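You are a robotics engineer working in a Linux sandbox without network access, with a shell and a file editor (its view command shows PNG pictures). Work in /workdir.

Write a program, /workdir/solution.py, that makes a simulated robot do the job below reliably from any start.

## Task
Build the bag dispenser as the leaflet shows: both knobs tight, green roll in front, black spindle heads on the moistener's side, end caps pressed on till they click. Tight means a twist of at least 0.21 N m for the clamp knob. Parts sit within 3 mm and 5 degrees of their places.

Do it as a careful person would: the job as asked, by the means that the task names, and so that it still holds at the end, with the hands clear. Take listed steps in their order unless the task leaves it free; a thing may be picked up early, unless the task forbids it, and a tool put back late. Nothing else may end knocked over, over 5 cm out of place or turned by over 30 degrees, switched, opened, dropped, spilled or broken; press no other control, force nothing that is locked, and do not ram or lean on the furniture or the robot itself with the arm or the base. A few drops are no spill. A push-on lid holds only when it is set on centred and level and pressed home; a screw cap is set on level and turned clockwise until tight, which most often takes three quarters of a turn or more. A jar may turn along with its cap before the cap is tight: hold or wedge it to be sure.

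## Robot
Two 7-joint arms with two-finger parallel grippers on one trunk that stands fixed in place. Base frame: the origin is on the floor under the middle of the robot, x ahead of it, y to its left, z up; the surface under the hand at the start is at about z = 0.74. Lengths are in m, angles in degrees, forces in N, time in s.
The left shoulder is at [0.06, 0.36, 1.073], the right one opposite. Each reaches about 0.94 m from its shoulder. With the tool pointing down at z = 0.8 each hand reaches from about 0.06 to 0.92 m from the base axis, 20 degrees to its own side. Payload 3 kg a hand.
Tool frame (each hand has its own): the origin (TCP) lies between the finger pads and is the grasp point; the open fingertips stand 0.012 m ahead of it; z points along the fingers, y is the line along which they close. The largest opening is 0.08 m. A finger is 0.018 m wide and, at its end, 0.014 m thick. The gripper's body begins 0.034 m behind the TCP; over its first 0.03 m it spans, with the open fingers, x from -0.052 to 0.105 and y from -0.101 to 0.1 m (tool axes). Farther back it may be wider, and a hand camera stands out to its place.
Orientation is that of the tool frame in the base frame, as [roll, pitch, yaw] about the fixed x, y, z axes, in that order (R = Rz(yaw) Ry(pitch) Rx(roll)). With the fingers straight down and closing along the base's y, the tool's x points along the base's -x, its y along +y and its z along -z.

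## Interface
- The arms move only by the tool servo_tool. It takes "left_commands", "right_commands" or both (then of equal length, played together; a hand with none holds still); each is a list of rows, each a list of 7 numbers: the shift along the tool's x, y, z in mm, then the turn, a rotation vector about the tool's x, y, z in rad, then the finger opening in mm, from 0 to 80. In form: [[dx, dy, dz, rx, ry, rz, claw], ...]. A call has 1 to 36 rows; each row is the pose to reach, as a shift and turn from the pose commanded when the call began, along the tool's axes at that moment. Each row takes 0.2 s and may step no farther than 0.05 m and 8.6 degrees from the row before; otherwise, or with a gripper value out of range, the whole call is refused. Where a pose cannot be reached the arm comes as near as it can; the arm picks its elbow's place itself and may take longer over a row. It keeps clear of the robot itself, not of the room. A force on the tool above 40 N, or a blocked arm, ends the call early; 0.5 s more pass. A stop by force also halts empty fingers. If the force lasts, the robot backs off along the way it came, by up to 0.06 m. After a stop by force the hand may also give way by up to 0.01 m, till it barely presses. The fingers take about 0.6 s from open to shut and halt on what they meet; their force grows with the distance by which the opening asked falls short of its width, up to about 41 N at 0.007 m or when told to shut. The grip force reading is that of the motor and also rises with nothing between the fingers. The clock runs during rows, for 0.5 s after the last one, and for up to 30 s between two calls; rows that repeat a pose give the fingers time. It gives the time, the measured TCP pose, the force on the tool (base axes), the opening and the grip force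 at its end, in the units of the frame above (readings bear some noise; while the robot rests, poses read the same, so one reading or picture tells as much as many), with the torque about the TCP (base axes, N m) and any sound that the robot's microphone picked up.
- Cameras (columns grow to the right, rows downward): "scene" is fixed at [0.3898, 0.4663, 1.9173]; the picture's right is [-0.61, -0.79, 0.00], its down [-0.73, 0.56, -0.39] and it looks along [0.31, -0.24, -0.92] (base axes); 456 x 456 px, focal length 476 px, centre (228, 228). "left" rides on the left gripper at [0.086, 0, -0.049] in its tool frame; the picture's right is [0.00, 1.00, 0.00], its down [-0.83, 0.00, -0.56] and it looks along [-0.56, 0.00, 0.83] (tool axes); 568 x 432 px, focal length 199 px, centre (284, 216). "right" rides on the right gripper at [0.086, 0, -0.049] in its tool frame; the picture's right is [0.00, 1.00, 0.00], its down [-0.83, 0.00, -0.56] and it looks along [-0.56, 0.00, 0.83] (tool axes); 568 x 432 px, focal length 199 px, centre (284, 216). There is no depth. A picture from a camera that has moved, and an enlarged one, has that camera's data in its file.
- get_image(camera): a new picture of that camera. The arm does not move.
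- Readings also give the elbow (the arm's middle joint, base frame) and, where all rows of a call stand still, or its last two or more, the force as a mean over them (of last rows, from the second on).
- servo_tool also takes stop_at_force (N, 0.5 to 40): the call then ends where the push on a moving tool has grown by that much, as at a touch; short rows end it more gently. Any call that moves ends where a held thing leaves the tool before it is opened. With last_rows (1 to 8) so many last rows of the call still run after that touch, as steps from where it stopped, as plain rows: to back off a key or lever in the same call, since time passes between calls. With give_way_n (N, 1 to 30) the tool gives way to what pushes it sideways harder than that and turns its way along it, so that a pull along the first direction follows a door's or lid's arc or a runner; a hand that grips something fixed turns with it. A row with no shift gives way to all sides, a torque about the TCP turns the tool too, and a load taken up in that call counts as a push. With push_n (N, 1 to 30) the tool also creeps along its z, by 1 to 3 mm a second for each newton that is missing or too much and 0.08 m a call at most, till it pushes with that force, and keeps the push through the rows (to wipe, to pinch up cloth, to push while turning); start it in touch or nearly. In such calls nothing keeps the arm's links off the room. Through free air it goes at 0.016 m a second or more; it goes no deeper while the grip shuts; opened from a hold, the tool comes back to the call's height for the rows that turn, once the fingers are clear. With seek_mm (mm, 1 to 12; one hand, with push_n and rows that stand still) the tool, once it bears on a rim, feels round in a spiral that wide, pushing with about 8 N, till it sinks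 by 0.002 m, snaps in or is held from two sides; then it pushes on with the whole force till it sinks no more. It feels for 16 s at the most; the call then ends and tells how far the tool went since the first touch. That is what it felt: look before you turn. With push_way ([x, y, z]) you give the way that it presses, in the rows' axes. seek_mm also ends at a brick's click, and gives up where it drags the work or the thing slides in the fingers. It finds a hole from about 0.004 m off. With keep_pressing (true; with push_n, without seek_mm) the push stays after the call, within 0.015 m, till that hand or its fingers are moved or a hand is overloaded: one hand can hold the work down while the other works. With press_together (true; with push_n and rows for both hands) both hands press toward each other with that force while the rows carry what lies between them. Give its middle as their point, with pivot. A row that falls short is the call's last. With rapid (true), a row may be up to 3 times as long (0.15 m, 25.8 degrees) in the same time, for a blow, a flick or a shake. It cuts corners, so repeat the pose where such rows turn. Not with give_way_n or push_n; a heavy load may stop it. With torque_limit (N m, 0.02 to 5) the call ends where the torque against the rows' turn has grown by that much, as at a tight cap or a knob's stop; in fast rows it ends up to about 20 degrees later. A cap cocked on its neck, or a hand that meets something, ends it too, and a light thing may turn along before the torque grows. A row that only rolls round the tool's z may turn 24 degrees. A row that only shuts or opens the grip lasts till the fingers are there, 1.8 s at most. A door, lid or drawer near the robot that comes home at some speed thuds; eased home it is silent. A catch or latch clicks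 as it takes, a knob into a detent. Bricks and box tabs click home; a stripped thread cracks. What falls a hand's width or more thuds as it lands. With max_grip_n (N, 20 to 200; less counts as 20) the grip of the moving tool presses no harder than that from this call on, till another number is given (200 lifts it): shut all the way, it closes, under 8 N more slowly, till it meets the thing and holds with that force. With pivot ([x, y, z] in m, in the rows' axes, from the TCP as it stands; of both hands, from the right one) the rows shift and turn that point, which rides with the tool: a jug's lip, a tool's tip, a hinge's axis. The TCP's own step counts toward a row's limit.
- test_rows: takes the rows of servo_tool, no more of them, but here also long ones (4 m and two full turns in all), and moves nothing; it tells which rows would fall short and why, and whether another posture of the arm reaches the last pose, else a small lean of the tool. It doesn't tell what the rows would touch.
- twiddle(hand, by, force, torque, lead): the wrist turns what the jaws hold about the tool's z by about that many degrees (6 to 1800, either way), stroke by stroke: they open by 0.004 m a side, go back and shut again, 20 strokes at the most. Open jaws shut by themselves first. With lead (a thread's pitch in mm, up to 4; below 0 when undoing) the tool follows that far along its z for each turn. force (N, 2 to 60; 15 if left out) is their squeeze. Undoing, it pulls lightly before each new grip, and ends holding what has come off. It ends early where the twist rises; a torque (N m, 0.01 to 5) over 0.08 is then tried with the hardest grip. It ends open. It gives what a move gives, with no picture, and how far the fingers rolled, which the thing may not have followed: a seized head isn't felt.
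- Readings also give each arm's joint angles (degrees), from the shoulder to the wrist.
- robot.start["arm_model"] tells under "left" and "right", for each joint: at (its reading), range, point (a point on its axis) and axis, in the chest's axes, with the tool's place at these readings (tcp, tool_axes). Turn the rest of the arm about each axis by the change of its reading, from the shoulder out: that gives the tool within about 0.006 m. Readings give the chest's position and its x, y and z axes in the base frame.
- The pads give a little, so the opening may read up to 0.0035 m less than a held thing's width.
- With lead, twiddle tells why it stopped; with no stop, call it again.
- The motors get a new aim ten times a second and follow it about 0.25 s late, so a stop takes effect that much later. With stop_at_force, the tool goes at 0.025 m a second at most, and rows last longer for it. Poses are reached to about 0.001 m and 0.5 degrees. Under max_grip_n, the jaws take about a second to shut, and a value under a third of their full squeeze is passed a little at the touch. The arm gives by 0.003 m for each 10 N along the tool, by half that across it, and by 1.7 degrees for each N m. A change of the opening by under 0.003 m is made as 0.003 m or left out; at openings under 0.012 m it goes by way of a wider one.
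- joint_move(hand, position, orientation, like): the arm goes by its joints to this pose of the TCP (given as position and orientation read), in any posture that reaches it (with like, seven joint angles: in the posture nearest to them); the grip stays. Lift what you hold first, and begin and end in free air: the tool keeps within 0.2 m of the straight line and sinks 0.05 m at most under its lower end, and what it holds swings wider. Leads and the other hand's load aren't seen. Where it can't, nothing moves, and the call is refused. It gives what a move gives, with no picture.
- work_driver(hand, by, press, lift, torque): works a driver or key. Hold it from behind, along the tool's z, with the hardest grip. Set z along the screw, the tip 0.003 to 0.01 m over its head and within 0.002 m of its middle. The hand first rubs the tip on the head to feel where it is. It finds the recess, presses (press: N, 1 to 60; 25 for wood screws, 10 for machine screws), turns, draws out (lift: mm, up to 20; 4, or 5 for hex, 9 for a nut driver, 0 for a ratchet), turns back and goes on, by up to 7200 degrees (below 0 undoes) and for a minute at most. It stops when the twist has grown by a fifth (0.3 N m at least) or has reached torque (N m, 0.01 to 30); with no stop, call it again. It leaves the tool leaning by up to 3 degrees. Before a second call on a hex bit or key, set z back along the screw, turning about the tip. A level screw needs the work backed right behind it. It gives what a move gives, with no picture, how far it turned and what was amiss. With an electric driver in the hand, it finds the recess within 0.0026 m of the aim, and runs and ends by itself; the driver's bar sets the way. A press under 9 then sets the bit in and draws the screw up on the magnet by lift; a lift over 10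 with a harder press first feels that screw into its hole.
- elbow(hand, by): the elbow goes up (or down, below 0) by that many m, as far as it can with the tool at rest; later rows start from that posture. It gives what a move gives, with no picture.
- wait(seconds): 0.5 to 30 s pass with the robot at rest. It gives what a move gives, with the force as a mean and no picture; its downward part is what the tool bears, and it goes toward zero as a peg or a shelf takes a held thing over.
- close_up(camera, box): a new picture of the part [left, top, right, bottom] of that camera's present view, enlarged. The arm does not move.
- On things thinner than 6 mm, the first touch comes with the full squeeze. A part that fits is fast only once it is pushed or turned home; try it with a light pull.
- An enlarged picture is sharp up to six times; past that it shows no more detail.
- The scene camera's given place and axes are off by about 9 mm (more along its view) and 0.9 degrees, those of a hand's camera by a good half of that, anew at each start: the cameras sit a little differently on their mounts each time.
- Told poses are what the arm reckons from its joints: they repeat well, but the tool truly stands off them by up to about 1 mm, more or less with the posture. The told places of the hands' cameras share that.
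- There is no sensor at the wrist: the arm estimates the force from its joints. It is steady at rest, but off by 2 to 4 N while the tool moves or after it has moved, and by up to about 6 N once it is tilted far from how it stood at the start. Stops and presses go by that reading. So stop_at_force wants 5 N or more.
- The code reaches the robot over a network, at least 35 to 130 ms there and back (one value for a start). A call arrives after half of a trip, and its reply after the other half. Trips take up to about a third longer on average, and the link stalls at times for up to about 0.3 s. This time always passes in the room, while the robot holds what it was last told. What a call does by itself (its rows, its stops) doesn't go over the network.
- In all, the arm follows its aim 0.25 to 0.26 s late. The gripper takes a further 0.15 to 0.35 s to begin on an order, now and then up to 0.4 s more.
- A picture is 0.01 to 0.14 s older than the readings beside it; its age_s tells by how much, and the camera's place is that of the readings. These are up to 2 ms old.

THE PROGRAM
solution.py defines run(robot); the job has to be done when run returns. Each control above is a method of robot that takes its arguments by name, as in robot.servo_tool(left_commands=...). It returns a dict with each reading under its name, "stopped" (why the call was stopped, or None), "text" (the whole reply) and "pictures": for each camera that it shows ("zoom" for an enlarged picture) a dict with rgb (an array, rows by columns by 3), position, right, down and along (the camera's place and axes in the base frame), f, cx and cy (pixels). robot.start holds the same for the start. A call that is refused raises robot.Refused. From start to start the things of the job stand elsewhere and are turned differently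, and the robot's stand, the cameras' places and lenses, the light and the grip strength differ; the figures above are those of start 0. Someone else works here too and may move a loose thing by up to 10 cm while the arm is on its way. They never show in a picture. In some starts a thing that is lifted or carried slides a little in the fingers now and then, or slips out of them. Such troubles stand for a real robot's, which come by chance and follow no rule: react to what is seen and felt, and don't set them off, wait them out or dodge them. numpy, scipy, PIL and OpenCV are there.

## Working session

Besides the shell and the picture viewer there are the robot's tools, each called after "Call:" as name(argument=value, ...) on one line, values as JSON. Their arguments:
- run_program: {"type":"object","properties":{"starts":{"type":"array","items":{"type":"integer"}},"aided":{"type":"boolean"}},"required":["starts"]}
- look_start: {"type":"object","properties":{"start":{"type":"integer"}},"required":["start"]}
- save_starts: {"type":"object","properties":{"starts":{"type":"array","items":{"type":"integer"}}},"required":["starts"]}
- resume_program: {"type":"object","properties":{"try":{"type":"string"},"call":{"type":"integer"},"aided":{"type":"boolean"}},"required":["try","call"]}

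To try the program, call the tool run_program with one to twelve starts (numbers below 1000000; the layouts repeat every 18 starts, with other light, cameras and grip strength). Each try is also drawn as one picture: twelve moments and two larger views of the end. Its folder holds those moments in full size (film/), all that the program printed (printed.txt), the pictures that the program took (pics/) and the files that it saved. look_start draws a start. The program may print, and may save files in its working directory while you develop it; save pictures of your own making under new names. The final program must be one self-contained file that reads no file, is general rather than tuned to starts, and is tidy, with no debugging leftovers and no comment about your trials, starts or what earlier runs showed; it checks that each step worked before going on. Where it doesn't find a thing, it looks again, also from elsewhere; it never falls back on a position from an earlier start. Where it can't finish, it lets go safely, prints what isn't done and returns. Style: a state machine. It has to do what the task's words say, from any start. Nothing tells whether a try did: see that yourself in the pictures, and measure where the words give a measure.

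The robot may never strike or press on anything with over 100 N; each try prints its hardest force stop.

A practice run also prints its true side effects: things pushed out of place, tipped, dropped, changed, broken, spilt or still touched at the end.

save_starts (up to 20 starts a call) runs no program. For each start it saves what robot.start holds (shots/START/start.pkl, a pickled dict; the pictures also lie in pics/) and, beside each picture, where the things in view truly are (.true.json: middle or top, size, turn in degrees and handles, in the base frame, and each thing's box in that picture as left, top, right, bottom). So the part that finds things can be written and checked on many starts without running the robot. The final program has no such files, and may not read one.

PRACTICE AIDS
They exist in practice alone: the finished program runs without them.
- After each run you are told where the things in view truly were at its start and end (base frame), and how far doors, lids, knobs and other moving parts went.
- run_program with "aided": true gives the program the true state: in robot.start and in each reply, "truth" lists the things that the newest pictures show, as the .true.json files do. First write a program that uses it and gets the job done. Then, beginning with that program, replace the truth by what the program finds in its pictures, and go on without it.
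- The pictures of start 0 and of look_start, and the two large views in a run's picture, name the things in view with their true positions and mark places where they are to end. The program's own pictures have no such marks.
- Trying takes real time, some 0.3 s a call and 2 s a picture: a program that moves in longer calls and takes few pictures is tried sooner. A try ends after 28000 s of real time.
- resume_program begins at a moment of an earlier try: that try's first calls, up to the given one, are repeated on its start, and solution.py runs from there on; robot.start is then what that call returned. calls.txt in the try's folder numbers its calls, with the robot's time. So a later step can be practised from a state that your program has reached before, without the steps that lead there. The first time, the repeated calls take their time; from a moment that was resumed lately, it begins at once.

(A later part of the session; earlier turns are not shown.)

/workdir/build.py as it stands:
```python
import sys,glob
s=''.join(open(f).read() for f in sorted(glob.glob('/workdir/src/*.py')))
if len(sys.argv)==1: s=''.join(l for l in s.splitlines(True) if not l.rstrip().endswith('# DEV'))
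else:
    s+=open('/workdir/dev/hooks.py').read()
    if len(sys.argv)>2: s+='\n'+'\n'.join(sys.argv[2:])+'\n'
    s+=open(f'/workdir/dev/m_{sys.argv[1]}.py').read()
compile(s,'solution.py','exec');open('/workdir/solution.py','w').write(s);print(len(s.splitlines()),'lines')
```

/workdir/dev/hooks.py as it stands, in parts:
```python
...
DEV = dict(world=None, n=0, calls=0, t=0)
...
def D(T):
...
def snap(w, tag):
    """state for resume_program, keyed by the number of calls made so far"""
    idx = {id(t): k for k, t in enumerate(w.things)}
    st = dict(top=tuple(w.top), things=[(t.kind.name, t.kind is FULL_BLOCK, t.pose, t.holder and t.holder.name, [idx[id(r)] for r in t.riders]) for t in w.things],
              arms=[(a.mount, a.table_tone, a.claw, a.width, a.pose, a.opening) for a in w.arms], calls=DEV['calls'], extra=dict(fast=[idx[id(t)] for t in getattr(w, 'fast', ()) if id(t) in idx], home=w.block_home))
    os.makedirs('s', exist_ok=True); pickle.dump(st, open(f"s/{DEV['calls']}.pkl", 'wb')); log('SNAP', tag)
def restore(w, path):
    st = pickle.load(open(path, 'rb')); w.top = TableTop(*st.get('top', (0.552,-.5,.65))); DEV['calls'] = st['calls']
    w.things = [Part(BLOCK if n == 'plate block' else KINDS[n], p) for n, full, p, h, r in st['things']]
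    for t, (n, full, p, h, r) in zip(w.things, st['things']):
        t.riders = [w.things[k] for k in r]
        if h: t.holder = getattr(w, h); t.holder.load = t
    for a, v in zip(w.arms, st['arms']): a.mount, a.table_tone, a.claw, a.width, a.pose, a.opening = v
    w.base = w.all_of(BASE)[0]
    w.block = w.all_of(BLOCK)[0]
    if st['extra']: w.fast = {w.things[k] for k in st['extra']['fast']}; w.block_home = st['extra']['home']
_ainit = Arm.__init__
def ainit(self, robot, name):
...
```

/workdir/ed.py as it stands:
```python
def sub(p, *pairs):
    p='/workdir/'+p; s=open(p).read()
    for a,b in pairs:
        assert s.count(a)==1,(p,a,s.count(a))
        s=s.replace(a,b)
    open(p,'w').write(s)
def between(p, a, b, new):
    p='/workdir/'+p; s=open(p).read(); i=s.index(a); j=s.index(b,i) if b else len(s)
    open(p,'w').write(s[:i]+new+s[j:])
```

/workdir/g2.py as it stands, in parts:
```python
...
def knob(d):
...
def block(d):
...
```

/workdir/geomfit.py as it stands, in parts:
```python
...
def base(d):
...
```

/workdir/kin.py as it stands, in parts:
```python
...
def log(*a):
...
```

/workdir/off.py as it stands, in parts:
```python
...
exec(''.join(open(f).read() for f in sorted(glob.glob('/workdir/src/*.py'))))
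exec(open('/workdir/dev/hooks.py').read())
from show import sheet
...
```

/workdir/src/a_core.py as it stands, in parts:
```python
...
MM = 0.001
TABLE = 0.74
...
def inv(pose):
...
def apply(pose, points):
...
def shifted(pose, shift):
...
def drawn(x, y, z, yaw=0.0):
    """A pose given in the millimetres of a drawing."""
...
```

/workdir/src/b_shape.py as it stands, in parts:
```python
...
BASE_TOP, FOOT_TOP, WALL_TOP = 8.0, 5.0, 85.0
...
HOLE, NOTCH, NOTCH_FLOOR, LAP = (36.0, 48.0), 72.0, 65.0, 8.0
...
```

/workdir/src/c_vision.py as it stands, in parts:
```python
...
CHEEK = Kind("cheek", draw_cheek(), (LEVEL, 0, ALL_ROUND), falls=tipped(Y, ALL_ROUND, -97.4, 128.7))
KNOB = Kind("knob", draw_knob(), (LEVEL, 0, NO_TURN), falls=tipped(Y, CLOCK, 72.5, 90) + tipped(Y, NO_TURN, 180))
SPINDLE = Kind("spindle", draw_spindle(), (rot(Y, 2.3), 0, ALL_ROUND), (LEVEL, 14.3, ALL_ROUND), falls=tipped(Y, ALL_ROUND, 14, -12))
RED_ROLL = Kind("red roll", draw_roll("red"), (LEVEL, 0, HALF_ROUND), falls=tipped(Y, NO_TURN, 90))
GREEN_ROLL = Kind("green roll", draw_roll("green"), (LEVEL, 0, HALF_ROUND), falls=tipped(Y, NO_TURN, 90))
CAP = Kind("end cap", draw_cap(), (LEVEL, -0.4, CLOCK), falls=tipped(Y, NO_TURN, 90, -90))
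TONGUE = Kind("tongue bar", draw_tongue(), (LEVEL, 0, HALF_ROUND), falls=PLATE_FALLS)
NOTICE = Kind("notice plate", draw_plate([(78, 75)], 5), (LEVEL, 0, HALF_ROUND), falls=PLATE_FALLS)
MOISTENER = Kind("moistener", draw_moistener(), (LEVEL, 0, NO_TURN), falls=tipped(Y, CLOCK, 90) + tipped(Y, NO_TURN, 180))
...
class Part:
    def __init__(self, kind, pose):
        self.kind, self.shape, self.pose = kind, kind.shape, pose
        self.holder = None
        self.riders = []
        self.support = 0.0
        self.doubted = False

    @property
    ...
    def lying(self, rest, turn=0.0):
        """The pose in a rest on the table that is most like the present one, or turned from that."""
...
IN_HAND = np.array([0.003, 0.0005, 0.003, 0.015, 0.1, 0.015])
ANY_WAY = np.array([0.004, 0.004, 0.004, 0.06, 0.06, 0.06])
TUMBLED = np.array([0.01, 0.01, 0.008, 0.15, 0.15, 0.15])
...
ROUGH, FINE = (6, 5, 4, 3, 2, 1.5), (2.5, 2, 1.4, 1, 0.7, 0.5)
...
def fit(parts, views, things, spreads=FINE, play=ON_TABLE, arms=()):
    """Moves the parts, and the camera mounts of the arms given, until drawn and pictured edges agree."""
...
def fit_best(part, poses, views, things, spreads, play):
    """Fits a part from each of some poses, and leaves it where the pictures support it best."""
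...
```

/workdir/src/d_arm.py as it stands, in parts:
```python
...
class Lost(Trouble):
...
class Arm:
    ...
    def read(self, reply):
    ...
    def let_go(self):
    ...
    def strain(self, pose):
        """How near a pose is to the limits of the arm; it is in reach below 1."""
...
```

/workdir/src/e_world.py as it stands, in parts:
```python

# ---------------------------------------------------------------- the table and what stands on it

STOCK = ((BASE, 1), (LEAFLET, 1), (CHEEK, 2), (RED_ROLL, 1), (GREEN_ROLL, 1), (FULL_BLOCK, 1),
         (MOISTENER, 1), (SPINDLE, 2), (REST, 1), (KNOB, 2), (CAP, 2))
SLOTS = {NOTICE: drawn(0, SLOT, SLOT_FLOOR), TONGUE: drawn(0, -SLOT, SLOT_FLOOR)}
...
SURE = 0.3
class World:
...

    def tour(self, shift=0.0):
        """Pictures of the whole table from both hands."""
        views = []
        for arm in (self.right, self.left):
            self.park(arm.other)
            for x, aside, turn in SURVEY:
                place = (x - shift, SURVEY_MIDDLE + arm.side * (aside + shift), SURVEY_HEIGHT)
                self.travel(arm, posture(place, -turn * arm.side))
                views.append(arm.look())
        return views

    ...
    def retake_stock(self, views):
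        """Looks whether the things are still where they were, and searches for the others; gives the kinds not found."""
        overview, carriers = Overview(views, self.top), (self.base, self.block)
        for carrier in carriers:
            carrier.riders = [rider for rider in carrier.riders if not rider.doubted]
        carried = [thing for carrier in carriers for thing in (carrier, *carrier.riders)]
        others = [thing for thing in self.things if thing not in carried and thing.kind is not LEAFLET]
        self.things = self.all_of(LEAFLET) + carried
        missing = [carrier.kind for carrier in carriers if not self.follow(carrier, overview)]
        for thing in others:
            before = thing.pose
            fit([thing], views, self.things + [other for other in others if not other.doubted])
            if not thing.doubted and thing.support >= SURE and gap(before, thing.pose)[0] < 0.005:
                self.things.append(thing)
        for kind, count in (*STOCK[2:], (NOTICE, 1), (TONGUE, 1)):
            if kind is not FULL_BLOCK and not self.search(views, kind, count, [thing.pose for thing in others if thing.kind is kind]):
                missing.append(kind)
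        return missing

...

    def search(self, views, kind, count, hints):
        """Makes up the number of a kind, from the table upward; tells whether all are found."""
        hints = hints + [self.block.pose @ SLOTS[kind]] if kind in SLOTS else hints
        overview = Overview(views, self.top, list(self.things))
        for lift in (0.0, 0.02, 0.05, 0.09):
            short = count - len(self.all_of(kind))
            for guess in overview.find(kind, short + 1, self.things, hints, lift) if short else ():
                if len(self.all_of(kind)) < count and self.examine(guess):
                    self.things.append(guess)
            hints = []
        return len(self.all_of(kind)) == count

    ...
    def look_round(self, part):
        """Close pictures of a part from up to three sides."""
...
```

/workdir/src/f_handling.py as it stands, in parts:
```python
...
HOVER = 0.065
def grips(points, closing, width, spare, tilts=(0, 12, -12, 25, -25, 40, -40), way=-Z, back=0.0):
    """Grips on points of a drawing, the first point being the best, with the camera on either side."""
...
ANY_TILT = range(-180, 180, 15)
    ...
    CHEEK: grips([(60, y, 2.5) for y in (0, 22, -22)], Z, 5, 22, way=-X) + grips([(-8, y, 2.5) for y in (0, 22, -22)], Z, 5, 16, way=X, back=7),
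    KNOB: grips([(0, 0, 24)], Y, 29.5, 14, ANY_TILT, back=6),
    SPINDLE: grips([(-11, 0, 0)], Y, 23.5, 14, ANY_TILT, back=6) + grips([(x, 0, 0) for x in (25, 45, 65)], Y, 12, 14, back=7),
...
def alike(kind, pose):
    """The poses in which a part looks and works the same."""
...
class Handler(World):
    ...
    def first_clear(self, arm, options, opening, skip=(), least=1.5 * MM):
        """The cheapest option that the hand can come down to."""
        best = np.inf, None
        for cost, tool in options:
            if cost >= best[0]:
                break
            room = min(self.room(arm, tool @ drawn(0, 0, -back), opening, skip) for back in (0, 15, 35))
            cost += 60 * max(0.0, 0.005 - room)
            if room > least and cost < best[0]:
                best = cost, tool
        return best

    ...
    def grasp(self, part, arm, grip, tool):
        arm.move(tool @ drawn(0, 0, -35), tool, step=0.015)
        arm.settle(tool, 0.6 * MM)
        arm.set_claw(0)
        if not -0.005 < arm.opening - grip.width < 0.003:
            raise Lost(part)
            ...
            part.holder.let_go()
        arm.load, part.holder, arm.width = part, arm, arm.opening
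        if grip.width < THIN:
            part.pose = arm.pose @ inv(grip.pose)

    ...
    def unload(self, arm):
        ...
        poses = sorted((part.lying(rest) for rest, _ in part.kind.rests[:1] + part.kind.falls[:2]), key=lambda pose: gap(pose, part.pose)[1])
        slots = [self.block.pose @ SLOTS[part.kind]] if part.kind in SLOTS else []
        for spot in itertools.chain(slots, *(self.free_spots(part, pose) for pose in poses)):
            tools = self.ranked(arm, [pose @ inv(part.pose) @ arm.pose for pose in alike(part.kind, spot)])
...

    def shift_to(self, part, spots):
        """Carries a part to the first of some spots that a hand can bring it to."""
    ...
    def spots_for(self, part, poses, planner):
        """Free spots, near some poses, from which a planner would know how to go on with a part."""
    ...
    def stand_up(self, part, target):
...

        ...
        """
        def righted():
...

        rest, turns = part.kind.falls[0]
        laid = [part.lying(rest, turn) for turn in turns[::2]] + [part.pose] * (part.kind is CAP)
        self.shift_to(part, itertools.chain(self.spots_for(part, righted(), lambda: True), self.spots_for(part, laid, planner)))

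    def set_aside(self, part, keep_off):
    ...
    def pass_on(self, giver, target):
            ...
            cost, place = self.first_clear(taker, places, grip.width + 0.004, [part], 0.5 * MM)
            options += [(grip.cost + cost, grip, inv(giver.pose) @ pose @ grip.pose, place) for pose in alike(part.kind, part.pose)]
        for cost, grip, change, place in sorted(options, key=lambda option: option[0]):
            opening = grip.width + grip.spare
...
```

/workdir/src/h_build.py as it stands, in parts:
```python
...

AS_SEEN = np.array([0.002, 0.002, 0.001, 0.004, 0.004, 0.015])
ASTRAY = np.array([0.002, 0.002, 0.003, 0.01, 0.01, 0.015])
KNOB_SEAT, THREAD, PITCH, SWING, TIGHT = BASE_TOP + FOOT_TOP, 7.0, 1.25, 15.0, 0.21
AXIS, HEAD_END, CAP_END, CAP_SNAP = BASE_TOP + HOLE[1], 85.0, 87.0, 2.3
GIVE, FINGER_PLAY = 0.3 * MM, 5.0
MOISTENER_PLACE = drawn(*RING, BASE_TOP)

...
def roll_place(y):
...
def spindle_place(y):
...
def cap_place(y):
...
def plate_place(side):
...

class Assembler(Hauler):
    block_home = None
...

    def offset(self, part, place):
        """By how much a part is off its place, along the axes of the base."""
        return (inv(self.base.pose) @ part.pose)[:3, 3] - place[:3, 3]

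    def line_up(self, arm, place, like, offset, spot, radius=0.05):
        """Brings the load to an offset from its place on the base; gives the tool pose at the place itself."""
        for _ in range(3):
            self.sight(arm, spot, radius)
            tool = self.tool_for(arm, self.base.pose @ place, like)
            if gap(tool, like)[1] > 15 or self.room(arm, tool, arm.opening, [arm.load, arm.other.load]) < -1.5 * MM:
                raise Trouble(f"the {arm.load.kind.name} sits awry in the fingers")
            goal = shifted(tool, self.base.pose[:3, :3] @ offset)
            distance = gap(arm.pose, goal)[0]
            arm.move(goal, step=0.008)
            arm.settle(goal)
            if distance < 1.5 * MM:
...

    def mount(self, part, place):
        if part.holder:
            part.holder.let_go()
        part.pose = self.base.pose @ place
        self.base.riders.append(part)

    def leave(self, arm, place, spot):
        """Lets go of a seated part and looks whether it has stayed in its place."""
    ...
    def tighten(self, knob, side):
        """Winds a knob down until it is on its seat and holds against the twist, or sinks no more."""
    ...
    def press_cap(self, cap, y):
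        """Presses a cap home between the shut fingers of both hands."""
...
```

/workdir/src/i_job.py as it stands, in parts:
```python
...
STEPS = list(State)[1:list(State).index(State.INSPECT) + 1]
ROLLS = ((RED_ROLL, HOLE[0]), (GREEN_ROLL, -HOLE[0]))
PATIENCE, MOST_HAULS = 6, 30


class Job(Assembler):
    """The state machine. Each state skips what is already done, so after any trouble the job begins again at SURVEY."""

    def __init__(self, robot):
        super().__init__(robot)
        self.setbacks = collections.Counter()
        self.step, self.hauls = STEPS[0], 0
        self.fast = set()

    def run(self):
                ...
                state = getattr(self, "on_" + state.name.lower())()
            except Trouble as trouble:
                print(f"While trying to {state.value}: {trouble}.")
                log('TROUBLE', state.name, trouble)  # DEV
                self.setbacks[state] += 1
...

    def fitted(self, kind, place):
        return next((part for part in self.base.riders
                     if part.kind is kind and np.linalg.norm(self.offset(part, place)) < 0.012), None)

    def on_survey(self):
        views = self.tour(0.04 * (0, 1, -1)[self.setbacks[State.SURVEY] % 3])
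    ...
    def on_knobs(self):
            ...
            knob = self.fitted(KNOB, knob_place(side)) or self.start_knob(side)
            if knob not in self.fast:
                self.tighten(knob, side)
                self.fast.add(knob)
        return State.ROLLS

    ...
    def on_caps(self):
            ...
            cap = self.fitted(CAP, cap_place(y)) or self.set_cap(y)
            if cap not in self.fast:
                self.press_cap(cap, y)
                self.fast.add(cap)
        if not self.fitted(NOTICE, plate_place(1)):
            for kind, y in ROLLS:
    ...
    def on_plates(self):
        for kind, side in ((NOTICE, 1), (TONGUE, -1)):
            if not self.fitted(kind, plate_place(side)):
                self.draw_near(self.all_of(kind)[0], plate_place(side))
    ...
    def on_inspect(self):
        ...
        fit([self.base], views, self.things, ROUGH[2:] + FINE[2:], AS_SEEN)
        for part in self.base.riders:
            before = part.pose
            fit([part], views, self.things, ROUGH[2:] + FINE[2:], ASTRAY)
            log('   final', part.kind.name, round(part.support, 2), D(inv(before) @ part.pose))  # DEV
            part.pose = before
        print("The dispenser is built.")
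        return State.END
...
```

```bash
cd /workdir && python3 - <<'EOF'
from ed import *
sub('src/f_handling.py', ('''        rest, turns = part.kind.falls[0]
        laid = [part.lying(rest, turn) for turn in turns[::2]] + [part.pose] * (part.kind is CAP)
        self.shift_to(part, itertools.chain(self.spots_for(part, righted(), lambda: True), self.spots_for(part, laid, planner)))
''', '''        near = itertools.islice(self.spots_for(part, righted(), lambda: True), 20)
        laid = [part.lying(rest, turn) for rest, turns in part.kind.falls[:2] for turn in turns[::2]]
        self.shift_to(part, itertools.chain(near, self.spots_for(part, laid, planner)))
'''), ('KNOB: grips([(0, 0, 24)], Y, 29.5, 14, ANY_TILT, back=6),', 'KNOB: grips([(0, 0, 24)], Y, 29.5, 14, ANY_TILT, back=6) + grips([(0, 0, 7)], Y, 17.8, 14, (120, 135, 150, -120, -135, -150), back=6),'))
EOF
(timeout 560 python3 kin2.py knob,moist 2 5 8 3 2>&1 | grep -v Gimbal) & (V=1 timeout 560 python3 kin2.py notice 0 1 2 3 2>&1 | grep -v Gimbal); wait
```

```text
take notice plate left [797.7 458.  752.3] [-180.     0.    82.6] [797.7 458.  752.3] [-180.     0.    82.6]
pass notice plate left [ 662.2 -130.   896.9] [-137.8   17.4  161.8] [ 697.8 -170.   923.1] [-135.   -0.    0.]
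   short [ 0.  0. -3.]
   left notice plate [ 0.  0. -0.]
notice 0 0 [828.2 401.7 742.5] [ 90.    0.  -97.4] OK 1s ['take', 'pass'] {}
take notice plate left [651.  549.5 752.3] [180.    0.  112.3] [651.  549.5 752.3] [180.    0.  112.3]
notice 1 1 [636.  487.2 742.5] [ 90.    0.  112.3] FAIL the notice plate cannot be passed from hand to hand 0s ['take'] {}
take notice plate left [803.6 273.  805. ] [180.   0.  36.] [740.3  52.8 870. ] [-180.    0.   90.]
   short [ 0.  0. -3.]
   left notice plate [ 0.  0. -0.]
notice 2 2 [803.6 273.  740. ] [   0.    0. -144.] OK 0s ['take'] {}
take notice plate left [620.6 554.2 752.3] [180.    0.  107.4] [620.6 554.2 752.3] [180.    0.  107.4]
notice 3 0 [600.4 493.4 742.5] [ 90.    0.  107.4] FAIL the notice plate cannot be passed from hand to hand 0s ['take'] {}
knob 2 2 [ 803.6 -277.   771. ] [180.   0.  36.] FAIL there is no place to which a hand can bring the knob 107s [] {}
knob 5 2 [ 728.8 -228.5  771. ] [-180.     0.  -160.6] FAIL there is no place to which a hand can bring the knob 93s [] {}
knob 8 2 [ 679.7 -102.9  771. ] [180.    0.  133.2] FAIL there is no place to which a hand can bring the knob 101s [] {}
knob 3 0 [ 800.3 -154.5  748.6] [ 0.  72.5 33.9] OK 8s ['take', 'take', 'take', 'take'] {}
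moist 2 0 [ 803.6 -277.   760. ] [144.  90.   0.] OK 8s ['take', 'take', 'take'] {'room take': 1}
moist 5 1 [ 728.8 -228.5  772.5] [-180.     0.  -160.6] OK 17s ['take', 'take', 'take'] {'strain take': 4, 'strain grasp': 3}
moist 8 0 [ 679.7 -102.9  760. ] [46.8 90.   0. ] OK 4s ['take', 'take'] {'strain take': 11, 'strain grasp': 5}
moist 3 1 [ 800.3 -154.5  772.5] [-180.     0.  -146.1] OK 59s ['take', 'take', 'take'] {'strain release': 2, 'strain take': 3}
```

```bash
cd /workdir && python3 - <<'EOF'
from ed import *
sub('src/f_handling.py', ('grips([(0, 0, 7)], Y, 17.8, 14, (120', 'grips([(0, 0, 5)], Y, 17.8, 18, (120'),
('''            if room > least and cost < best[0]:''', '''            if room > least and cost < best[0] and arm.strain(tool @ drawn(0, 0, -HOVER / MM)) < 1:'''),
('''            options += [(grip.cost + cost, grip, inv(giver.pose) @ pose @ grip.pose, place) for pose in alike(part.kind, part.pose)]
''', '''            options += [(grip.cost + cost, grip, inv(giver.pose) @ part.pose @ drawn(0, 0, 0, turn) @ grip.pose, place)
                        for turn in ((0, 180) if part.kind in SLOTS else (0,))]
'''))
EOF
(timeout 560 python3 kin2.py knob,cheek,spindle 2 5 8 3 1 2>&1 | grep -v Gimbal) > tmp/k1.txt & (timeout 560 python3 kin2.py notice,roll 0 1 3 4 6 7 9 10 2>&1 | grep -v Gimbal) > tmp/k2.txt; wait; cat tmp/k1.txt tmp/k2.txt
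```

```text
knob 2 2 [ 803.6 -277.   771. ] [180.   0.  36.] OK 17s ['take', 'take', 'take', 'take'] {}
knob 5 2 [ 728.8 -228.5  771. ] [-180.     0.  -160.6] OK 17s ['take', 'take', 'take', 'take'] {}
knob 8 2 [ 679.7 -102.9  771. ] [180.    0.  133.2] OK 40s ['take', 'take', 'take'] {}
knob 3 0 [ 800.3 -154.5  748.6] [ 0.  72.5 33.9] OK 9s ['take', 'take', 'take', 'take'] {}
knob 1 1 [636.  -62.8 754.6] [-112.3   90.     0. ] OK 12s ['take', 'take', 'take'] {}
cheek 2 0 [803.6 218.4 754. ] [180.  -82.6  36. ] OK 1s ['take', 'pass'] {}
cheek 5 1 [839.2 202.1 798.1] [180.   51.3 -87. ] OK 2s ['take', 'pass'] {}
cheek 8 0 [747.7 320.9 754. ] [-180.   -82.6   52.9] OK 1s ['take', 'pass'] {}
cheek 3 1 [841.2 200.2 798.1] [-180.    51.3  -57.5] OK 1s ['take', 'pass'] {}
cheek 1 1 [835.2 240.2 798.1] [180.   51.3 175.8] FAIL the cheek lies where no hand can get it 15s [] {}
spindle 2 0 [ 803.6 -281.6  751.7] [   0.     2.3 -144. ] OK 2s ['take', 'take', 'take'] {}
spindle 5 0 [ 728.8 -242.8  751.7] [ 0.   2.3 19.4] OK 1s ['take', 'take'] {}
spindle 8 0 [ 679.7 -142.3  751.7] [  0.    2.3 -46.8] OK 1s ['take', 'take'] {}
spindle 3 0 [ 800.3 -183.6  751.7] [ 0.   2.3 33.9] OK 1s ['take', 'take'] {}
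spindle 1 0 [ 705.8 -134.5  751.7] [  0.    2.3 147.3] OK 1s ['take', 'take'] {}
notice 0 0 [828.2 401.7 742.5] [ 90.    0.  -97.4] OK 1s ['take', 'pass'] {}
notice 1 1 [636.  487.2 742.5] [ 90.    0.  112.3] OK 1s ['take', 'pass'] {}
notice 3 0 [600.4 493.4 742.5] [ 90.    0.  107.4] OK 1s ['take', 'pass'] {}
notice 4 1 [844.1 270.2 742.5] [  90.     0.  -141.4] OK 1s ['take', 'pass'] {}
notice 6 0 [692.3 343.6 742.5] [90.   0.  -4.5] OK 1s ['take', 'pass'] {}
notice 7 1 [793.9 306.3 742.5] [ 90.    0.  108.1] OK 1s ['take', 'pass'] {}
notice 9 0 [750.8 444.4 742.5] [  90.     0.  -102.2] OK 0s ['take', 'pass'] {}
notice 10 1 [706.4 489.2 742.5] [ 90.    0.  -62.9] OK 0s ['take', 'pass'] {}
roll 0 0 [610.2 302.5 796. ] [67.2 90.   0. ] OK 8s ['take', 'take', 'take'] {}
roll 1 0 [636.  442.3 796. ] [-112.3   90.     0. ] OK 8s ['take', 'take', 'take'] {}
roll 3 0 [708.3 371.9 796. ] [-57.5  90.    0. ] OK 8s ['take', 'take', 'take'] {}
roll 4 0 [844.1 312.1 796. ] [141.4  90.    0. ] OK 6s ['take', 'take', 'take'] {}
roll 6 0 [692.3 356.2 796. ] [ 4.5 90.   0. ] OK 7s ['take', 'take', 'take'] {}
roll 7 0 [793.9 333.8 796. ] [-108.1   90.     0. ] OK 8s ['take', 'take', 'take'] {}
roll 9 0 [750.8 416.6 796. ] [102.2  90.    0. ] OK 7s ['take', 'take', 'take'] {}
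roll 10 0 [807.1 322.4 796. ] [175.4  90.    0. ] OK 8s ['take', 'take', 'take'] {}
```

```bash
cd /workdir && python3 - <<'EOF'
from ed import *
s=open('src/h_build.py').read()
i=s.index('MOISTENER_PLACE = drawn'); j=s.index('class Assembler')
places=s[i:j]
sub('src/h_build.py', (places, '\n\n'),
('KNOB_SEAT, THREAD, PITCH, SWING, TIGHT = BASE_TOP + FOOT_TOP, 7.0, 1.25, 15.0, 0.21\nAXIS, HEAD_END, CAP_END, CAP_SNAP = BASE_TOP + HOLE[1], 85.0, 87.0, 2.3\n', 'PITCH, SWING, TIGHT = 1.25, 15.0, 0.21\n'),
('''    def offset(self, part, place):
        """By how much a part is off its place, along the axes of the base."""
        return (inv(self.base.pose) @ part.pose)[:3, 3] - place[:3, 3]

''', ''),
('''    def mount(self, part, place):
        if part.holder:
            part.holder.let_go()
        part.pose = self.base.pose @ place
        self.base.riders.append(part)

''', ''))
sub('src/e_world.py', ('''

# ---------------------------------------------------------------- the table and what stands on it
''', '''

# ---------------------------------------------------------------- the parts' places on the base

KNOB_SEAT, THREAD = BASE_TOP + FOOT_TOP, 7.0
AXIS, HEAD_END, CAP_END, CAP_SNAP = BASE_TOP + HOLE[1], 85.0, 87.0, 2.3
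''' + places + '''ROLLS = ((RED_ROLL, HOLE[0]), (GREEN_ROLL, -HOLE[0]))
PLATES = ((NOTICE, 1), (TONGUE, -1))
PLACES = ([(kind, place(side)) for kind, place in ((CHEEK, cheek_place), (KNOB, knob_place)) for side in (1, -1)]
          + [entry for roll, y in ROLLS for entry in ((roll, roll_place(y)), (SPINDLE, spindle_place(y)), (CAP, cap_place(y)))]
          + [(kind, plate_place(side)) for kind, side in PLATES] + [(MOISTENER, MOISTENER_PLACE)])
WAYS_IN = {KNOB: Z * THREAD, CAP: X * -5.0, SPINDLE: X * -6.0}


# ---------------------------------------------------------------- the table and what stands on it
'''),
('''    def tour(self, shift=0.0):''', '''    def offset(self, part, place):
        """By how much a part is off its place, along the axes of the base."""
        return (inv(self.base.pose) @ part.pose)[:3, 3] - place[:3, 3]

    def fitted(self, kind, place):
        return next((part for part in self.base.riders
                     if part.kind is kind and np.linalg.norm(self.offset(part, place)) < 0.012), None)

    def mount(self, part, place):
        if part.holder:
            part.holder.let_go()
        part.pose, part.doubted = self.base.pose @ place, False
        self.base.riders.append(part)

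    def tour(self, shift=0.0):'''),
('''                self.things.append(thing)
        for kind, count in''', '''                self.things.append(thing)
        for (kind, place), thing in itertools.product(PLACES, others):
            if thing.kind is kind and thing not in self.things and not self.fitted(kind, place):
                self.reclaim(thing, place, views)
        for kind, count in'''),
('''    def search(self, views, kind, count, hints):''', '''    def reclaim(self, part, place, views):
        """Looks whether a missing part is in a place on the base, or on its way into it, and then counts it as mounted."""
        before, way = part.pose, WAYS_IN.get(part.kind)
        places = [place] if way is None else [place @ drawn(*share * way) for share in np.linspace(0, 1, 8)]
        poses = [self.base.pose @ place for place in places]
        fit_best(part, poses[::3], views, self.things, FINE, ASTRAY)
        if part.support >= SURE / 2:
            views = self.look_round(part)
            fit([self.base], views, self.things + [part], FINE, AS_SEEN)
            fit_best(part, poses, views, self.things, ROUGH[3:] + FINE[2:], ASTRAY)
            place = min(places, key=lambda place: np.linalg.norm(self.offset(part, place)))
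            log('   reclaim', part.kind.name, part.support, self.offset(part, place) / MM)  # DEV
            if part.support >= SURE and np.linalg.norm(self.offset(part, place)) < (2.5 * MM if part.kind in LAID_IN else 5 * MM):
                self.things.append(part)
                return self.mount(part, place)
        part.pose = before

    def search(self, views, kind, count, hints):'''))
sub('src/e_world.py', ('WAYS_IN = {', 'LAID_IN = (CHEEK, NOTICE, TONGUE, MOISTENER)\nWAYS_IN = {'))
sub('src/h_build.py', ('''AS_SEEN = np.array([0.002, 0.002, 0.001, 0.004, 0.004, 0.015])
ASTRAY = np.array([0.002, 0.002, 0.003, 0.01, 0.01, 0.015])
''', ''))
sub('src/c_vision.py', ('ANY_WAY = ', '''AS_SEEN = np.array([0.002, 0.002, 0.001, 0.004, 0.004, 0.015])
ASTRAY = np.array([0.002, 0.002, 0.003, 0.01, 0.01, 0.015])
ANY_WAY = '''), ('        self.doubted = False\n', '        self.doubted = self.fast = False\n'))
sub('src/f_handling.py', ('''        arm.load, part.holder, arm.width = part, arm, arm.opening
''', '''        arm.load, part.holder, arm.width = part, arm, arm.opening
        part.fast = False
'''),
('''        slots = [self.block.pose @ SLOTS[part.kind]] if part.kind in SLOTS else []
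''', '''        poses.append(shifted(part.pose, (TABLE - apply(part.pose, part.shape.cloud)[:, 2].min()) * Z))
        slots = [self.block.pose @ SLOTS[part.kind]] if part.kind in SLOTS else []
'''))
sub('src/i_job.py', ('ROLLS = ((RED_ROLL, HOLE[0]), (GREEN_ROLL, -HOLE[0]))\nPATIENCE, MOST_HAULS = 6, 30', 'PATIENCE, MOST_HAULS = 8, 30'),
('        self.fast = set()\n', ''),
('''    def fitted(self, kind, place):
        return next((part for part in self.base.riders
                     if part.kind is kind and np.linalg.norm(self.offset(part, place)) < 0.012), None)

''', ''),
('''            if knob not in self.fast:
                self.tighten(knob, side)
                self.fast.add(knob)
''', '''            if not knob.fast:
                self.tighten(knob, side)
                knob.fast = True
'''),
('''            if cap not in self.fast:
                self.press_cap(cap, y)
                self.fast.add(cap)
''', '''            if not cap.fast:
                self.press_cap(cap, y)
                cap.fast = True
'''),
('        for kind, side in ((NOTICE, 1), (TONGUE, -1)):\n', '        for kind, side in PLATES:\n'),
('''            except Trouble as trouble:
                print(f"While trying to {state.value}: {trouble}.")
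''', '''            except Exception as trouble:
                print(f"While trying to {state.value}: {trouble}.")
                if not isinstance(trouble, Trouble): import traceback; log('CRASH', traceback.format_exc())  # DEV
'''),
('''        for part in self.base.riders:
            before = part.pose
            fit([part], views, self.things, ROUGH[2:] + FINE[2:], ASTRAY)
            log('   final', part.kind.name, round(part.support, 2), D(inv(before) @ part.pose))  # DEV
            part.pose = before
''', '''        for kind, place in PLACES:
            part = self.fitted(kind, place)
            fit([part], views, self.things, ROUGH[2:] + FINE[2:], ASTRAY)
            miss = np.linalg.norm(self.offset(part, place))
            log('   final', part.kind.name, round(part.support, 2), self.offset(part, place) / MM)  # DEV
            part.pose = self.base.pose @ place
            if part.support < SURE or miss > 3 * MM:
                raise Lost(part)
'''))
sub('dev/hooks.py', ("extra=dict(fast=[idx[id(t)] for t in getattr(w, 'fast', ()) if id(t) in idx], home", "extra=dict(fast=[k for k, t in enumerate(w.things) if t.fast], home"),
("    if st['extra']: w.fast = {w.things[k] for k in st['extra']['fast']}; w.block_home = st['extra']['home']", "    w.block_home = st['extra']['home']\n    for k in st['extra']['fast']: w.things[k].fast = True"))
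EOF
sed -n 160,215p src/e_world.py >/dev/null; grep -n "def on_give_up" -A8 src/i_job.py; (python3 kin.py 0 1 2 3 4 5 6 7 8 > tmp/k1.txt 2>&1 &  python3 kin.py 9 10 11 12 13 14 15 16 17 > tmp/k2.txt 2>&1; wait); cat tmp/k1.txt tmp/k2.txt
```

```text
137:    def on_give_up(self):
138-        print("Not done: " + "; ".join(step.value for step in STEPS[STEPS.index(self.step):]) + ".")
139-        try:
140-            self.clear_hands()
141-        except Trouble as trouble:
142-            print(f"The hands could not be cleared: {trouble}.")
143-        return State.END
144-
145-
0 OK  10s sim 620 hauls 13 takes 14 {'end': 1} {} set()
1 OK  16s sim 781 hauls 28 takes 13 {} {} set()
2 OK  10s sim 592 hauls 12 takes 13 {} {} set()
3 OK  18s sim 691 hauls 20 takes 13 {} {} set()
4 OK  11s sim 589 hauls 13 takes 13 {} {} set()
5 OK  12s sim 560 hauls 7 takes 15 {'knob': 1, 'end': 1} {} set()
6 OK  5s sim 450 hauls 2 takes 13 {} {'strain park': 4} set()
7 OK  5s sim 457 hauls 1 takes 13 {} {'strain park': 1} set()
8 OK  11s sim 663 hauls 17 takes 14 {'end': 1} {} set()
9 OK  12s sim 622 hauls 15 takes 13 {} {} set()
10 OK  15s sim 661 hauls 16 takes 15 {'knob': 1, 'end': 1} {} set()
11 OK  6s sim 456 hauls 1 takes 13 {} {} set()
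12 OK  8s sim 487 hauls 4 takes 13 {} {} set()
13 OK  14s sim 636 hauls 15 takes 13 {} {} set()
14 OK  25s sim 819 hauls 30 takes 13 {} {} set()
15 OK  11s sim 605 hauls 10 takes 15 {'cheek': 1, 'knob': 1} {} set()
16 OK  11s sim 565 hauls 10 takes 14 {'red': 1} {} set()
17 OK  12s sim 566 hauls 5 takes 16 {'cheek': 1, 'red': 1, 'end': 1} {} set()
```

```bash
cd /workdir && python3 build.py full && timeout 500 python3 t1.py 18.20 18.21 18.22 2>&1 | tail -12
```

```text
2319 lines
18.20 ['leaflet', 'spindle rest', 'knob'] 16 [ 0.55 -0.45  0.73] block 0.21/827.7, indle 0.19/408.0, indle 0.18/62.9, d cap 0.37/2.0
18.21 ['leaflet'] 16 [ 0.55 -0.55  0.63] indle 0.36/1.9, indle 0.34/2.2,  rest 0.38/1.1, d cap 0.33/2.3, d cap 0.29/2.2
18.22 ['leaflet'] 17 [ 0.55 -0.5   0.68] block 0.34/0.0,  rest 0.37/0.8
```

Call:
run_program(starts=[72,73,74,75,76,77])

```text
start 72: the program ran to its end; ended at 473 s after 145 calls; force stops 0; side effects: none; picture: runs/044_start72/film.png
truly, at the start (base frame, m): dispenser base middle [0.756, 0.109, 0.754], turned -5.0 degrees; dispenser cheek middle [0.857, -0.126, 0.782], turned -49.0 degrees; dispenser cheek middle [0.913, 0.34, 0.782], turned 88.0 degrees; green produce roll middle [0.632, 0.389, 0.765], turned -177.0 degrees; roll spindle middle [0.664, -0.306, 0.766], turned -178.0 degrees; red produce roll middle [0.717, 0.39, 0.765], turned -164.0 degrees; roll spindle middle [0.724, -0.306, 0.766], turned -178.0 degrees; tongue bar middle [0.9, 0.507, 0.771], turned -102.0 degrees; notice plate middle [0.954, 0.496, 0.785], turned -102.0 degrees; finger moistener middle [0.816, -0.339, 0.756], turned -91.0 degrees; clamp knob middle [0.651, -0.091, 0.755], turned -1.0 degrees; clamp knob middle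 [0.704, -0.175, 0.755], turned -112.0 degrees; end cap middle [0.601, 0.556, 0.751], turned -156.0 degrees; end cap middle [0.823, 0.528, 0.751], turned -178.0 degrees; spindle rest middle [0.694, -0.294, 0.754], turned -90.0 degrees
truly, at the end (base frame, m): dispenser base middle [0.756, 0.109, 0.754], turned -5.0 degrees; dispenser cheek middle [0.857, -0.126, 0.782], turned -49.0 degrees; dispenser cheek middle [0.913, 0.34, 0.782], turned 88.0 degrees; green produce roll middle [0.632, 0.389, 0.765], turned -177.0 degrees; roll spindle middle [0.664, -0.306, 0.766], turned -178.0 degrees; red produce roll middle [0.717, 0.39, 0.765], turned -164.0 degrees; roll spindle middle [0.724, -0.306, 0.766], turned -178.0 degrees; tongue bar middle [0.9, 0.507, 0.771], turned -102.0 degrees; notice plate middle [0.954, 0.496, 0.785], turned -102.0 degrees; finger moistener middle [0.816, -0.339, 0.756], turned -91.0 degrees; clamp knob middle [0.651, -0.091, 0.755], turned -1.0 degrees; clamp knob middle [0.704, -0.175, 0.755], turned -112.0 degrees; end cap middle [0.601, 0.556, 0.751], turned -156.0 degrees; end cap middle [0.823, 0.528, 0.751], turned -178.0 degrees; bread bag roll middle [0.674, -0.637, 0.762], turned 0.0 degrees; snack bag roll middle [0.674, -0.712, 0.762], turned 0.0 degrees
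While trying to find all the parts: not found: leaflet.
While trying to find all the parts: not found: leaflet.
While trying to find all the parts: not found: leaflet.
While trying to find all the parts: not found: leaflet.
While trying to find all the parts: not found: leaflet.
While trying to find all the parts: not found: leaflet.
While trying to find all the parts: not found: leaflet.
While trying to find all the parts: not found: leaflet.
Not done: turn the base toward the robot; set the cheeks on the base; screw both knobs tight; hang the rolls on their spindles; press the end caps on; set the notice plate and the tongue bar in their notches; put the moistener in its ring; check the finished dispenser.

start 73: the program ran to its end; ended at 477 s after 145 calls; force stops 0; side effects: none; picture: runs/044_start73/film.png
truly, at the start (base frame, m): dispenser base middle [0.703, 0.084, 0.754], turned 57.0 degrees; dispenser cheek middle [0.834, -0.138, 0.782], turned -90.0 degrees; dispenser cheek middle [0.923, 0.15, 0.782], turned -3.0 degrees; green produce roll middle [0.622, 0.349, 0.765], turned 150.0 degrees; roll spindle middle [0.673, -0.312, 0.766], turned 177.0 degrees; red produce roll middle [0.727, 0.343, 0.765], turned 170.0 degrees; roll spindle middle [0.732, -0.317, 0.766], turned 177.0 degrees; tongue bar middle [0.825, 0.456, 0.771], turned -97.0 degrees; notice plate middle [0.881, 0.449, 0.785], turned -97.0 degrees; finger moistener middle [0.843, -0.246, 0.756], turned 41.0 degrees; clamp knob middle [0.67, -0.179, 0.755], turned 97.0 degrees; clamp knob middle [0.679, -0.119, 0.755], turned -100.0 degrees; end cap middle [0.759, 0.434, 0.751], turned -173.0 degrees; end cap middle [0.722, 0.531, 0.751], turned -169.0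 degrees; spindle rest middle [0.703, -0.302, 0.754], turned -95.0 degrees
truly, at the end (base frame, m): dispenser base middle [0.703, 0.084, 0.754], turned 57.0 degrees; dispenser cheek middle [0.834, -0.138, 0.782], turned -90.0 degrees; dispenser cheek middle [0.923, 0.15, 0.782], turned -3.0 degrees; green produce roll middle [0.622, 0.349, 0.765], turned 150.0 degrees; roll spindle middle [0.673, -0.312, 0.766], turned 177.0 degrees; red produce roll middle [0.727, 0.343, 0.765], turned 170.0 degrees; roll spindle middle [0.732, -0.317, 0.766], turned 177.0 degrees; tongue bar middle [0.825, 0.456, 0.771], turned -97.0 degrees; notice plate middle [0.881, 0.449, 0.785], turned -97.0 degrees; finger moistener middle [0.843, -0.246, 0.756], turned 41.0 degrees; clamp knob middle [0.67, -0.179, 0.755], turned 97.0 degrees; clamp knob middle [0.679, -0.119, 0.755], turned -100.0 degrees; end cap middle [0.759, 0.434, 0.751], turned -173.0 degrees; end cap middle [0.722, 0.531, 0.751], turned -169.0 degrees; bread bag roll middle [0.674, -0.637, 0.762], turned 0.0 degrees; snack bag roll middle [0.674, -0.712, 0.762], turned 0.0 degrees
While trying to find all the parts: not found: leaflet.
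While trying to find all the parts: not found: leaflet.
While trying to find all the parts: not found: leaflet.
While trying to find all the parts: not found: leaflet.
While trying to find all the parts: not found: leaflet.
While trying to find all the parts: not found: leaflet.
While trying to find all the parts: not found: leaflet.
While trying to find all the parts: not found: leaflet.
Not done: turn the base toward the robot; set the cheeks on the base; screw both knobs tight; hang the rolls on their spindles; press the end caps on; set the notice plate and the tongue bar in their notches; put the moistener in its ring; check the finished dispenser.

start 74: the program ran to its end; ended at 461 s after 145 calls; force stops 0; side effects: none; picture: runs/044_start74/film.png
truly, at the start (base frame, m): dispenser base middle [0.773, 0.158, 0.754], turned 156.0 degrees; dispenser cheek middle [0.839, -0.091, 0.782], turned 33.0 degrees; dispenser cheek middle [0.885, 0.379, 0.782], turned 103.0 degrees; green produce roll middle [0.612, 0.482, 0.765], turned -172.0 degrees; roll spindle middle [0.615, -0.215, 0.766], turned 166.0 degrees; red produce roll middle [0.695, 0.429, 0.765], turned -171.0 degrees; roll spindle middle [0.673, -0.232, 0.766], turned 166.0 degrees; tongue bar middle [0.877, 0.579, 0.771], turned -117.0 degrees; notice plate middle [0.926, 0.553, 0.785], turned -117.0 degrees; finger moistener middle [0.84, -0.246, 0.756], turned 35.0 degrees; clamp knob middle [0.648, -0.069, 0.755], turned -74.0 degrees; clamp knob middle [0.724, -0.11, 0.755], turned -86.0 degrees; end cap middle [0.764, 0.504, 0.751], turned -140.0 degrees; end cap middle [0.65, 0.607, 0.751], turned 156.0 degrees; spindle rest middle [0.647, -0.212, 0.754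], turned -106.0 degrees
truly, at the end (base frame, m): dispenser base middle [0.773, 0.158, 0.754], turned 156.0 degrees; dispenser cheek middle [0.839, -0.091, 0.782], turned 33.0 degrees; dispenser cheek middle [0.885, 0.379, 0.782], turned 103.0 degrees; green produce roll middle [0.612, 0.482, 0.765], turned -172.0 degrees; roll spindle middle [0.615, -0.215, 0.766], turned 166.0 degrees; red produce roll middle [0.695, 0.429, 0.765], turned -171.0 degrees; roll spindle middle [0.673, -0.232, 0.766], turned 166.0 degrees; tongue bar middle [0.877, 0.579, 0.771], turned -117.0 degrees; notice plate middle [0.926, 0.553, 0.785], turned -117.0 degrees; finger moistener middle [0.84, -0.246, 0.756], turned 35.0 degrees; clamp knob middle [0.648, -0.069, 0.755], turned -74.0 degrees; clamp knob middle [0.724, -0.11, 0.755], turned -86.0 degrees; end cap middle [0.764, 0.504, 0.751], turned -140.0 degrees; end cap middle [0.65, 0.607, 0.751], turned 156.0 degrees; bread bag roll middle [0.674, -0.587, 0.762], turned 0.0 degrees; snack bag roll middle [0.674, -0.662, 0.762], turned 0.0 degrees
While trying to find all the parts: not found: leaflet.
While trying to find all the parts: not found: leaflet.
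While trying to find all the parts: not found: leaflet.
While trying to find all the parts: not found: leaflet, spindle rest, knob.
While trying to find all the parts: not found: leaflet.
While trying to find all the parts: not found: leaflet, plate block.
While trying to find all the parts: not found: leaflet.
While trying to find all the parts: not found: leaflet.
Not done: turn the base toward the robot; set the cheeks on the base; screw both knobs tight; hang the rolls on their spindles; press the end caps on; set the notice plate and the tongue bar in their notches; put the moistener in its ring; check the finished dispenser.

start 75: the program ran to its end; ended at 454 s after 145 calls; force stops 0; side effects: none; picture: runs/044_start75/film.png
truly, at the start (base frame, m): dispenser base middle [0.769, 0.058, 0.754], turned 55.0 degrees; dispenser cheek middle [0.864, -0.235, 0.782], turned 66.0 degrees; dispenser cheek middle [0.958, 0.385, 0.782], turned -8.0 degrees; green produce roll middle [0.615, 0.345, 0.765], turned -174.0 degrees; roll spindle middle [0.645, -0.312, 0.766], turned 153.0 degrees; red produce roll middle [0.737, 0.341, 0.765], turned 178.0 degrees; roll spindle middle [0.697, -0.341, 0.766], turned 153.0 degrees; tongue bar middle [0.806, 0.438, 0.771], turned -90.0 degrees; notice plate middle [0.862, 0.438, 0.785], turned -90.0 degrees; finger moistener middle [0.862, -0.381, 0.756], turned -99.0 degrees; clamp knob middle [0.656, -0.175, 0.755], turned -83.0 degrees; clamp knob middle [0.594, -0.178, 0.755], turned -100.0 degrees; end cap middle [0.678, 0.405, 0.751], turned -165.0 degrees; end cap middle [0.634, 0.453, 0.751], turned -171.0 degrees; spindle rest middle [0.677, -0.316, 0.754], turned -120.0 degrees
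truly, at the end (base frame, m): dispenser base middle [0.769, 0.058, 0.754], turned 55.0 degrees; dispenser cheek middle [0.864, -0.235, 0.782], turned 66.0 degrees; dispenser cheek middle [0.958, 0.385, 0.782], turned -8.0 degrees; green produce roll middle [0.615, 0.345, 0.765], turned -174.0 degrees; roll spindle middle [0.645, -0.312, 0.766], turned 153.0 degrees; red produce roll middle [0.737, 0.341, 0.765], turned 178.0 degrees; roll spindle middle [0.697, -0.341, 0.766], turned 153.0 degrees; tongue bar middle [0.806, 0.438, 0.771], turned -90.0 degrees; notice plate middle [0.862, 0.438, 0.785], turned -90.0 degrees; finger moistener middle [0.862, -0.381, 0.756], turned -99.0 degrees; clamp knob middle [0.656, -0.175, 0.755], turned -83.0 degrees; clamp knob middle [0.594, -0.178, 0.755], turned -100.0 degrees; end cap middle [0.678, 0.405, 0.751], turned -165.0 degrees; end cap middle [0.634, 0.453, 0.751], turned -171.0 degrees; bread bag roll middle [0.674, -0.687, 0.762], turned 0.0 degrees; spindle rest middle [0.677, -0.316, 0.754], turned -120.0 degrees
While trying to find all the parts: not found: leaflet.
While trying to find all the parts: not found: leaflet.
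While trying to find all the parts: not found: leaflet.
While trying to find all the parts: not found: leaflet.
While trying to find all the parts: not found: leaflet.
While trying to find all the parts: not found: leaflet.
While trying to find all the parts: not found: leaflet.
While trying to find all the parts: not found: leaflet.
Not done: turn the base toward the robot; set the cheeks on the base; screw both knobs tight; hang the rolls on their spindles; press the end caps on; set the notice plate and the tongue bar in their notches; put the moistener in its ring; check the finished dispenser.

start 76: the program ran to its end; ended at 461 s after 145 calls; force stops 0; side effects: none; picture: runs/044_start76/film.png
truly, at the start (base frame, m): dispenser base middle [0.757, 0.093, 0.754], turned 148.0 degrees; dispenser cheek middle [0.856, -0.126, 0.782], turned -91.0 degrees; dispenser cheek middle [0.884, 0.327, 0.782], turned 93.0 degrees; green produce roll middle [0.623, 0.413, 0.765], turned -149.0 degrees; roll spindle middle [0.621, -0.308, 0.766], turned -164.0 degrees; red produce roll middle [0.721, 0.38, 0.765], turned -178.0 degrees; roll spindle middle [0.679, -0.293, 0.766], turned -164.0 degrees; tongue bar middle [0.834, 0.51, 0.771], turned -126.0 degrees; notice plate middle [0.88, 0.477, 0.785], turned -126.0 degrees; finger moistener middle [0.769, -0.212, 0.756], turned -155.0 degrees; clamp knob middle [0.591, -0.127, 0.755], turned -67.0 degrees; clamp knob middle [0.73, -0.124, 0.755], turned -134.0 degrees; end cap middle [0.661, 0.525, 0.751], turned 169.0 degrees; end cap middle [0.714, 0.504, 0.751], turned 179.0 degrees; spindle rest middle [0.647, -0.289, 0.754], turned -76.0 degrees
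truly, at the end (base frame, m): dispenser base middle [0.757, 0.093, 0.754], turned 148.0 degrees; dispenser cheek middle [0.856, -0.126, 0.782], turned -91.0 degrees; dispenser cheek middle [0.884, 0.327, 0.782], turned 93.0 degrees; green produce roll middle [0.623, 0.413, 0.765], turned -149.0 degrees; roll spindle middle [0.621, -0.308, 0.766], turned -164.0 degrees; red produce roll middle [0.721, 0.38, 0.765], turned -178.0 degrees; roll spindle middle [0.679, -0.293, 0.766], turned -164.0 degrees; tongue bar middle [0.834, 0.51, 0.771], turned -126.0 degrees; notice plate middle [0.88, 0.477, 0.785], turned -126.0 degrees; finger moistener middle [0.769, -0.212, 0.756], turned -155.0 degrees; clamp knob middle [0.591, -0.127, 0.755], turned -67.0 degrees; clamp knob middle [0.73, -0.124, 0.755], turned -134.0 degrees; end cap middle [0.661, 0.525, 0.751], turned 169.0 degrees; end cap middle [0.714, 0.504, 0.751], turned 179.0 degrees; bread bag roll middle [0.674, -0.637, 0.762], turned 0.0 degrees; snack bag roll middle [0.674, -0.712, 0.762], turned 0.0 degrees
While trying to find all the parts: not found: leaflet.
While trying to find all the parts: not found: leaflet.
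While trying to find all the parts: not found: leaflet.
While trying to find all the parts: not found: leaflet.
While trying to find all the parts: not found: leaflet.
While trying to find all the parts: not found: leaflet, spindle rest, knob.
While trying to find all the parts: not found: leaflet.
While trying to find all the parts: not found: leaflet.
Not done: turn the base toward the robot; set the cheeks on the base; screw both knobs tight; hang the rolls on their spindles; press the end caps on; set the notice plate and the tongue bar in their notches; put the moistener in its ring; check the finished dispenser.

start 77: the program ran to its end; ended at 463 s after 145 calls; force stops 0; side effects: none; picture: runs/044_start77/film.png
truly, at the start (base frame, m): dispenser base middle [0.751, -0.103, 0.754], turned -1.0 degrees; dispenser cheek middle [0.827, -0.276, 0.782], turned -87.0 degrees; dispenser cheek middle [0.917, 0.119, 0.782], turned 66.0 degrees; green produce roll middle [0.616, 0.212, 0.765], turned -167.0 degrees; roll spindle middle [0.64, -0.443, 0.766], turned -179.0 degrees; red produce roll middle [0.7, 0.262, 0.765], turned 180.0 degrees; roll spindle middle [0.7, -0.444, 0.766], turned -179.0 degrees; tongue bar middle [0.826, 0.373, 0.771], turned -83.0 degrees; notice plate middle [0.881, 0.38, 0.785], turned -83.0 degrees; finger moistener middle [0.839, -0.388, 0.756], turned 65.0 degrees; clamp knob middle [0.623, -0.264, 0.755], turned 82.0 degrees; clamp knob middle [0.7, -0.23, 0.755], turned -100.0 degrees; end cap middle [0.604, 0.357, 0.751], turned 166.0 degrees; end cap middle [0.764, 0.413, 0.751], turned -170.0 degrees; spindle rest middle [0.671, -0.432, 0.754], turned -92.0 degrees; plate block middle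 [0.853, 0.376, 0.75], turned -83.0 degrees
truly, at the end (base frame, m): dispenser base middle [0.751, -0.103, 0.754], turned -1.0 degrees; dispenser cheek middle [0.827, -0.276, 0.782], turned -87.0 degrees; dispenser cheek middle [0.917, 0.119, 0.782], turned 66.0 degrees; green produce roll middle [0.616, 0.212, 0.765], turned -167.0 degrees; roll spindle middle [0.64, -0.443, 0.766], turned -179.0 degrees; red produce roll middle [0.7, 0.262, 0.765], turned 180.0 degrees; roll spindle middle [0.7, -0.444, 0.766], turned -179.0 degrees; tongue bar middle [0.826, 0.373, 0.771], turned -83.0 degrees; notice plate middle [0.881, 0.38, 0.785], turned -83.0 degrees; finger moistener middle [0.839, -0.388, 0.756], turned 65.0 degrees; clamp knob middle [0.623, -0.264, 0.755], turned 82.0 degrees; clamp knob middle [0.7, -0.23, 0.755], turned -100.0 degrees; end cap middle [0.604, 0.357, 0.751], turned 166.0 degrees; end cap middle [0.764, 0.413, 0.751], turned -170.0 degrees; spindle rest middle [0.671, -0.432, 0.754], turned -92.0 degrees; figure one tile middle [0.682, 0.729, 0.78], turned -90.0 degrees
While trying to find all the parts: not found: leaflet.
While trying to find all the parts: not found: leaflet.
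While trying to find all the parts: not found: leaflet.
While trying to find all the parts: not found: leaflet.
While trying to find all the parts: not found: leaflet.
While trying to find all the parts: not found: leaflet.
While trying to find all the parts: not found: leaflet.
While trying to find all the parts: not found: leaflet.
Not done: turn the base toward the robot; set the cheeks on the base; screw both knobs tight; hang the rolls on their spindles; press the end caps on; set the notice plate and the tongue bar in their notches; put the moistener in its ring; check the finished dispenser.
```

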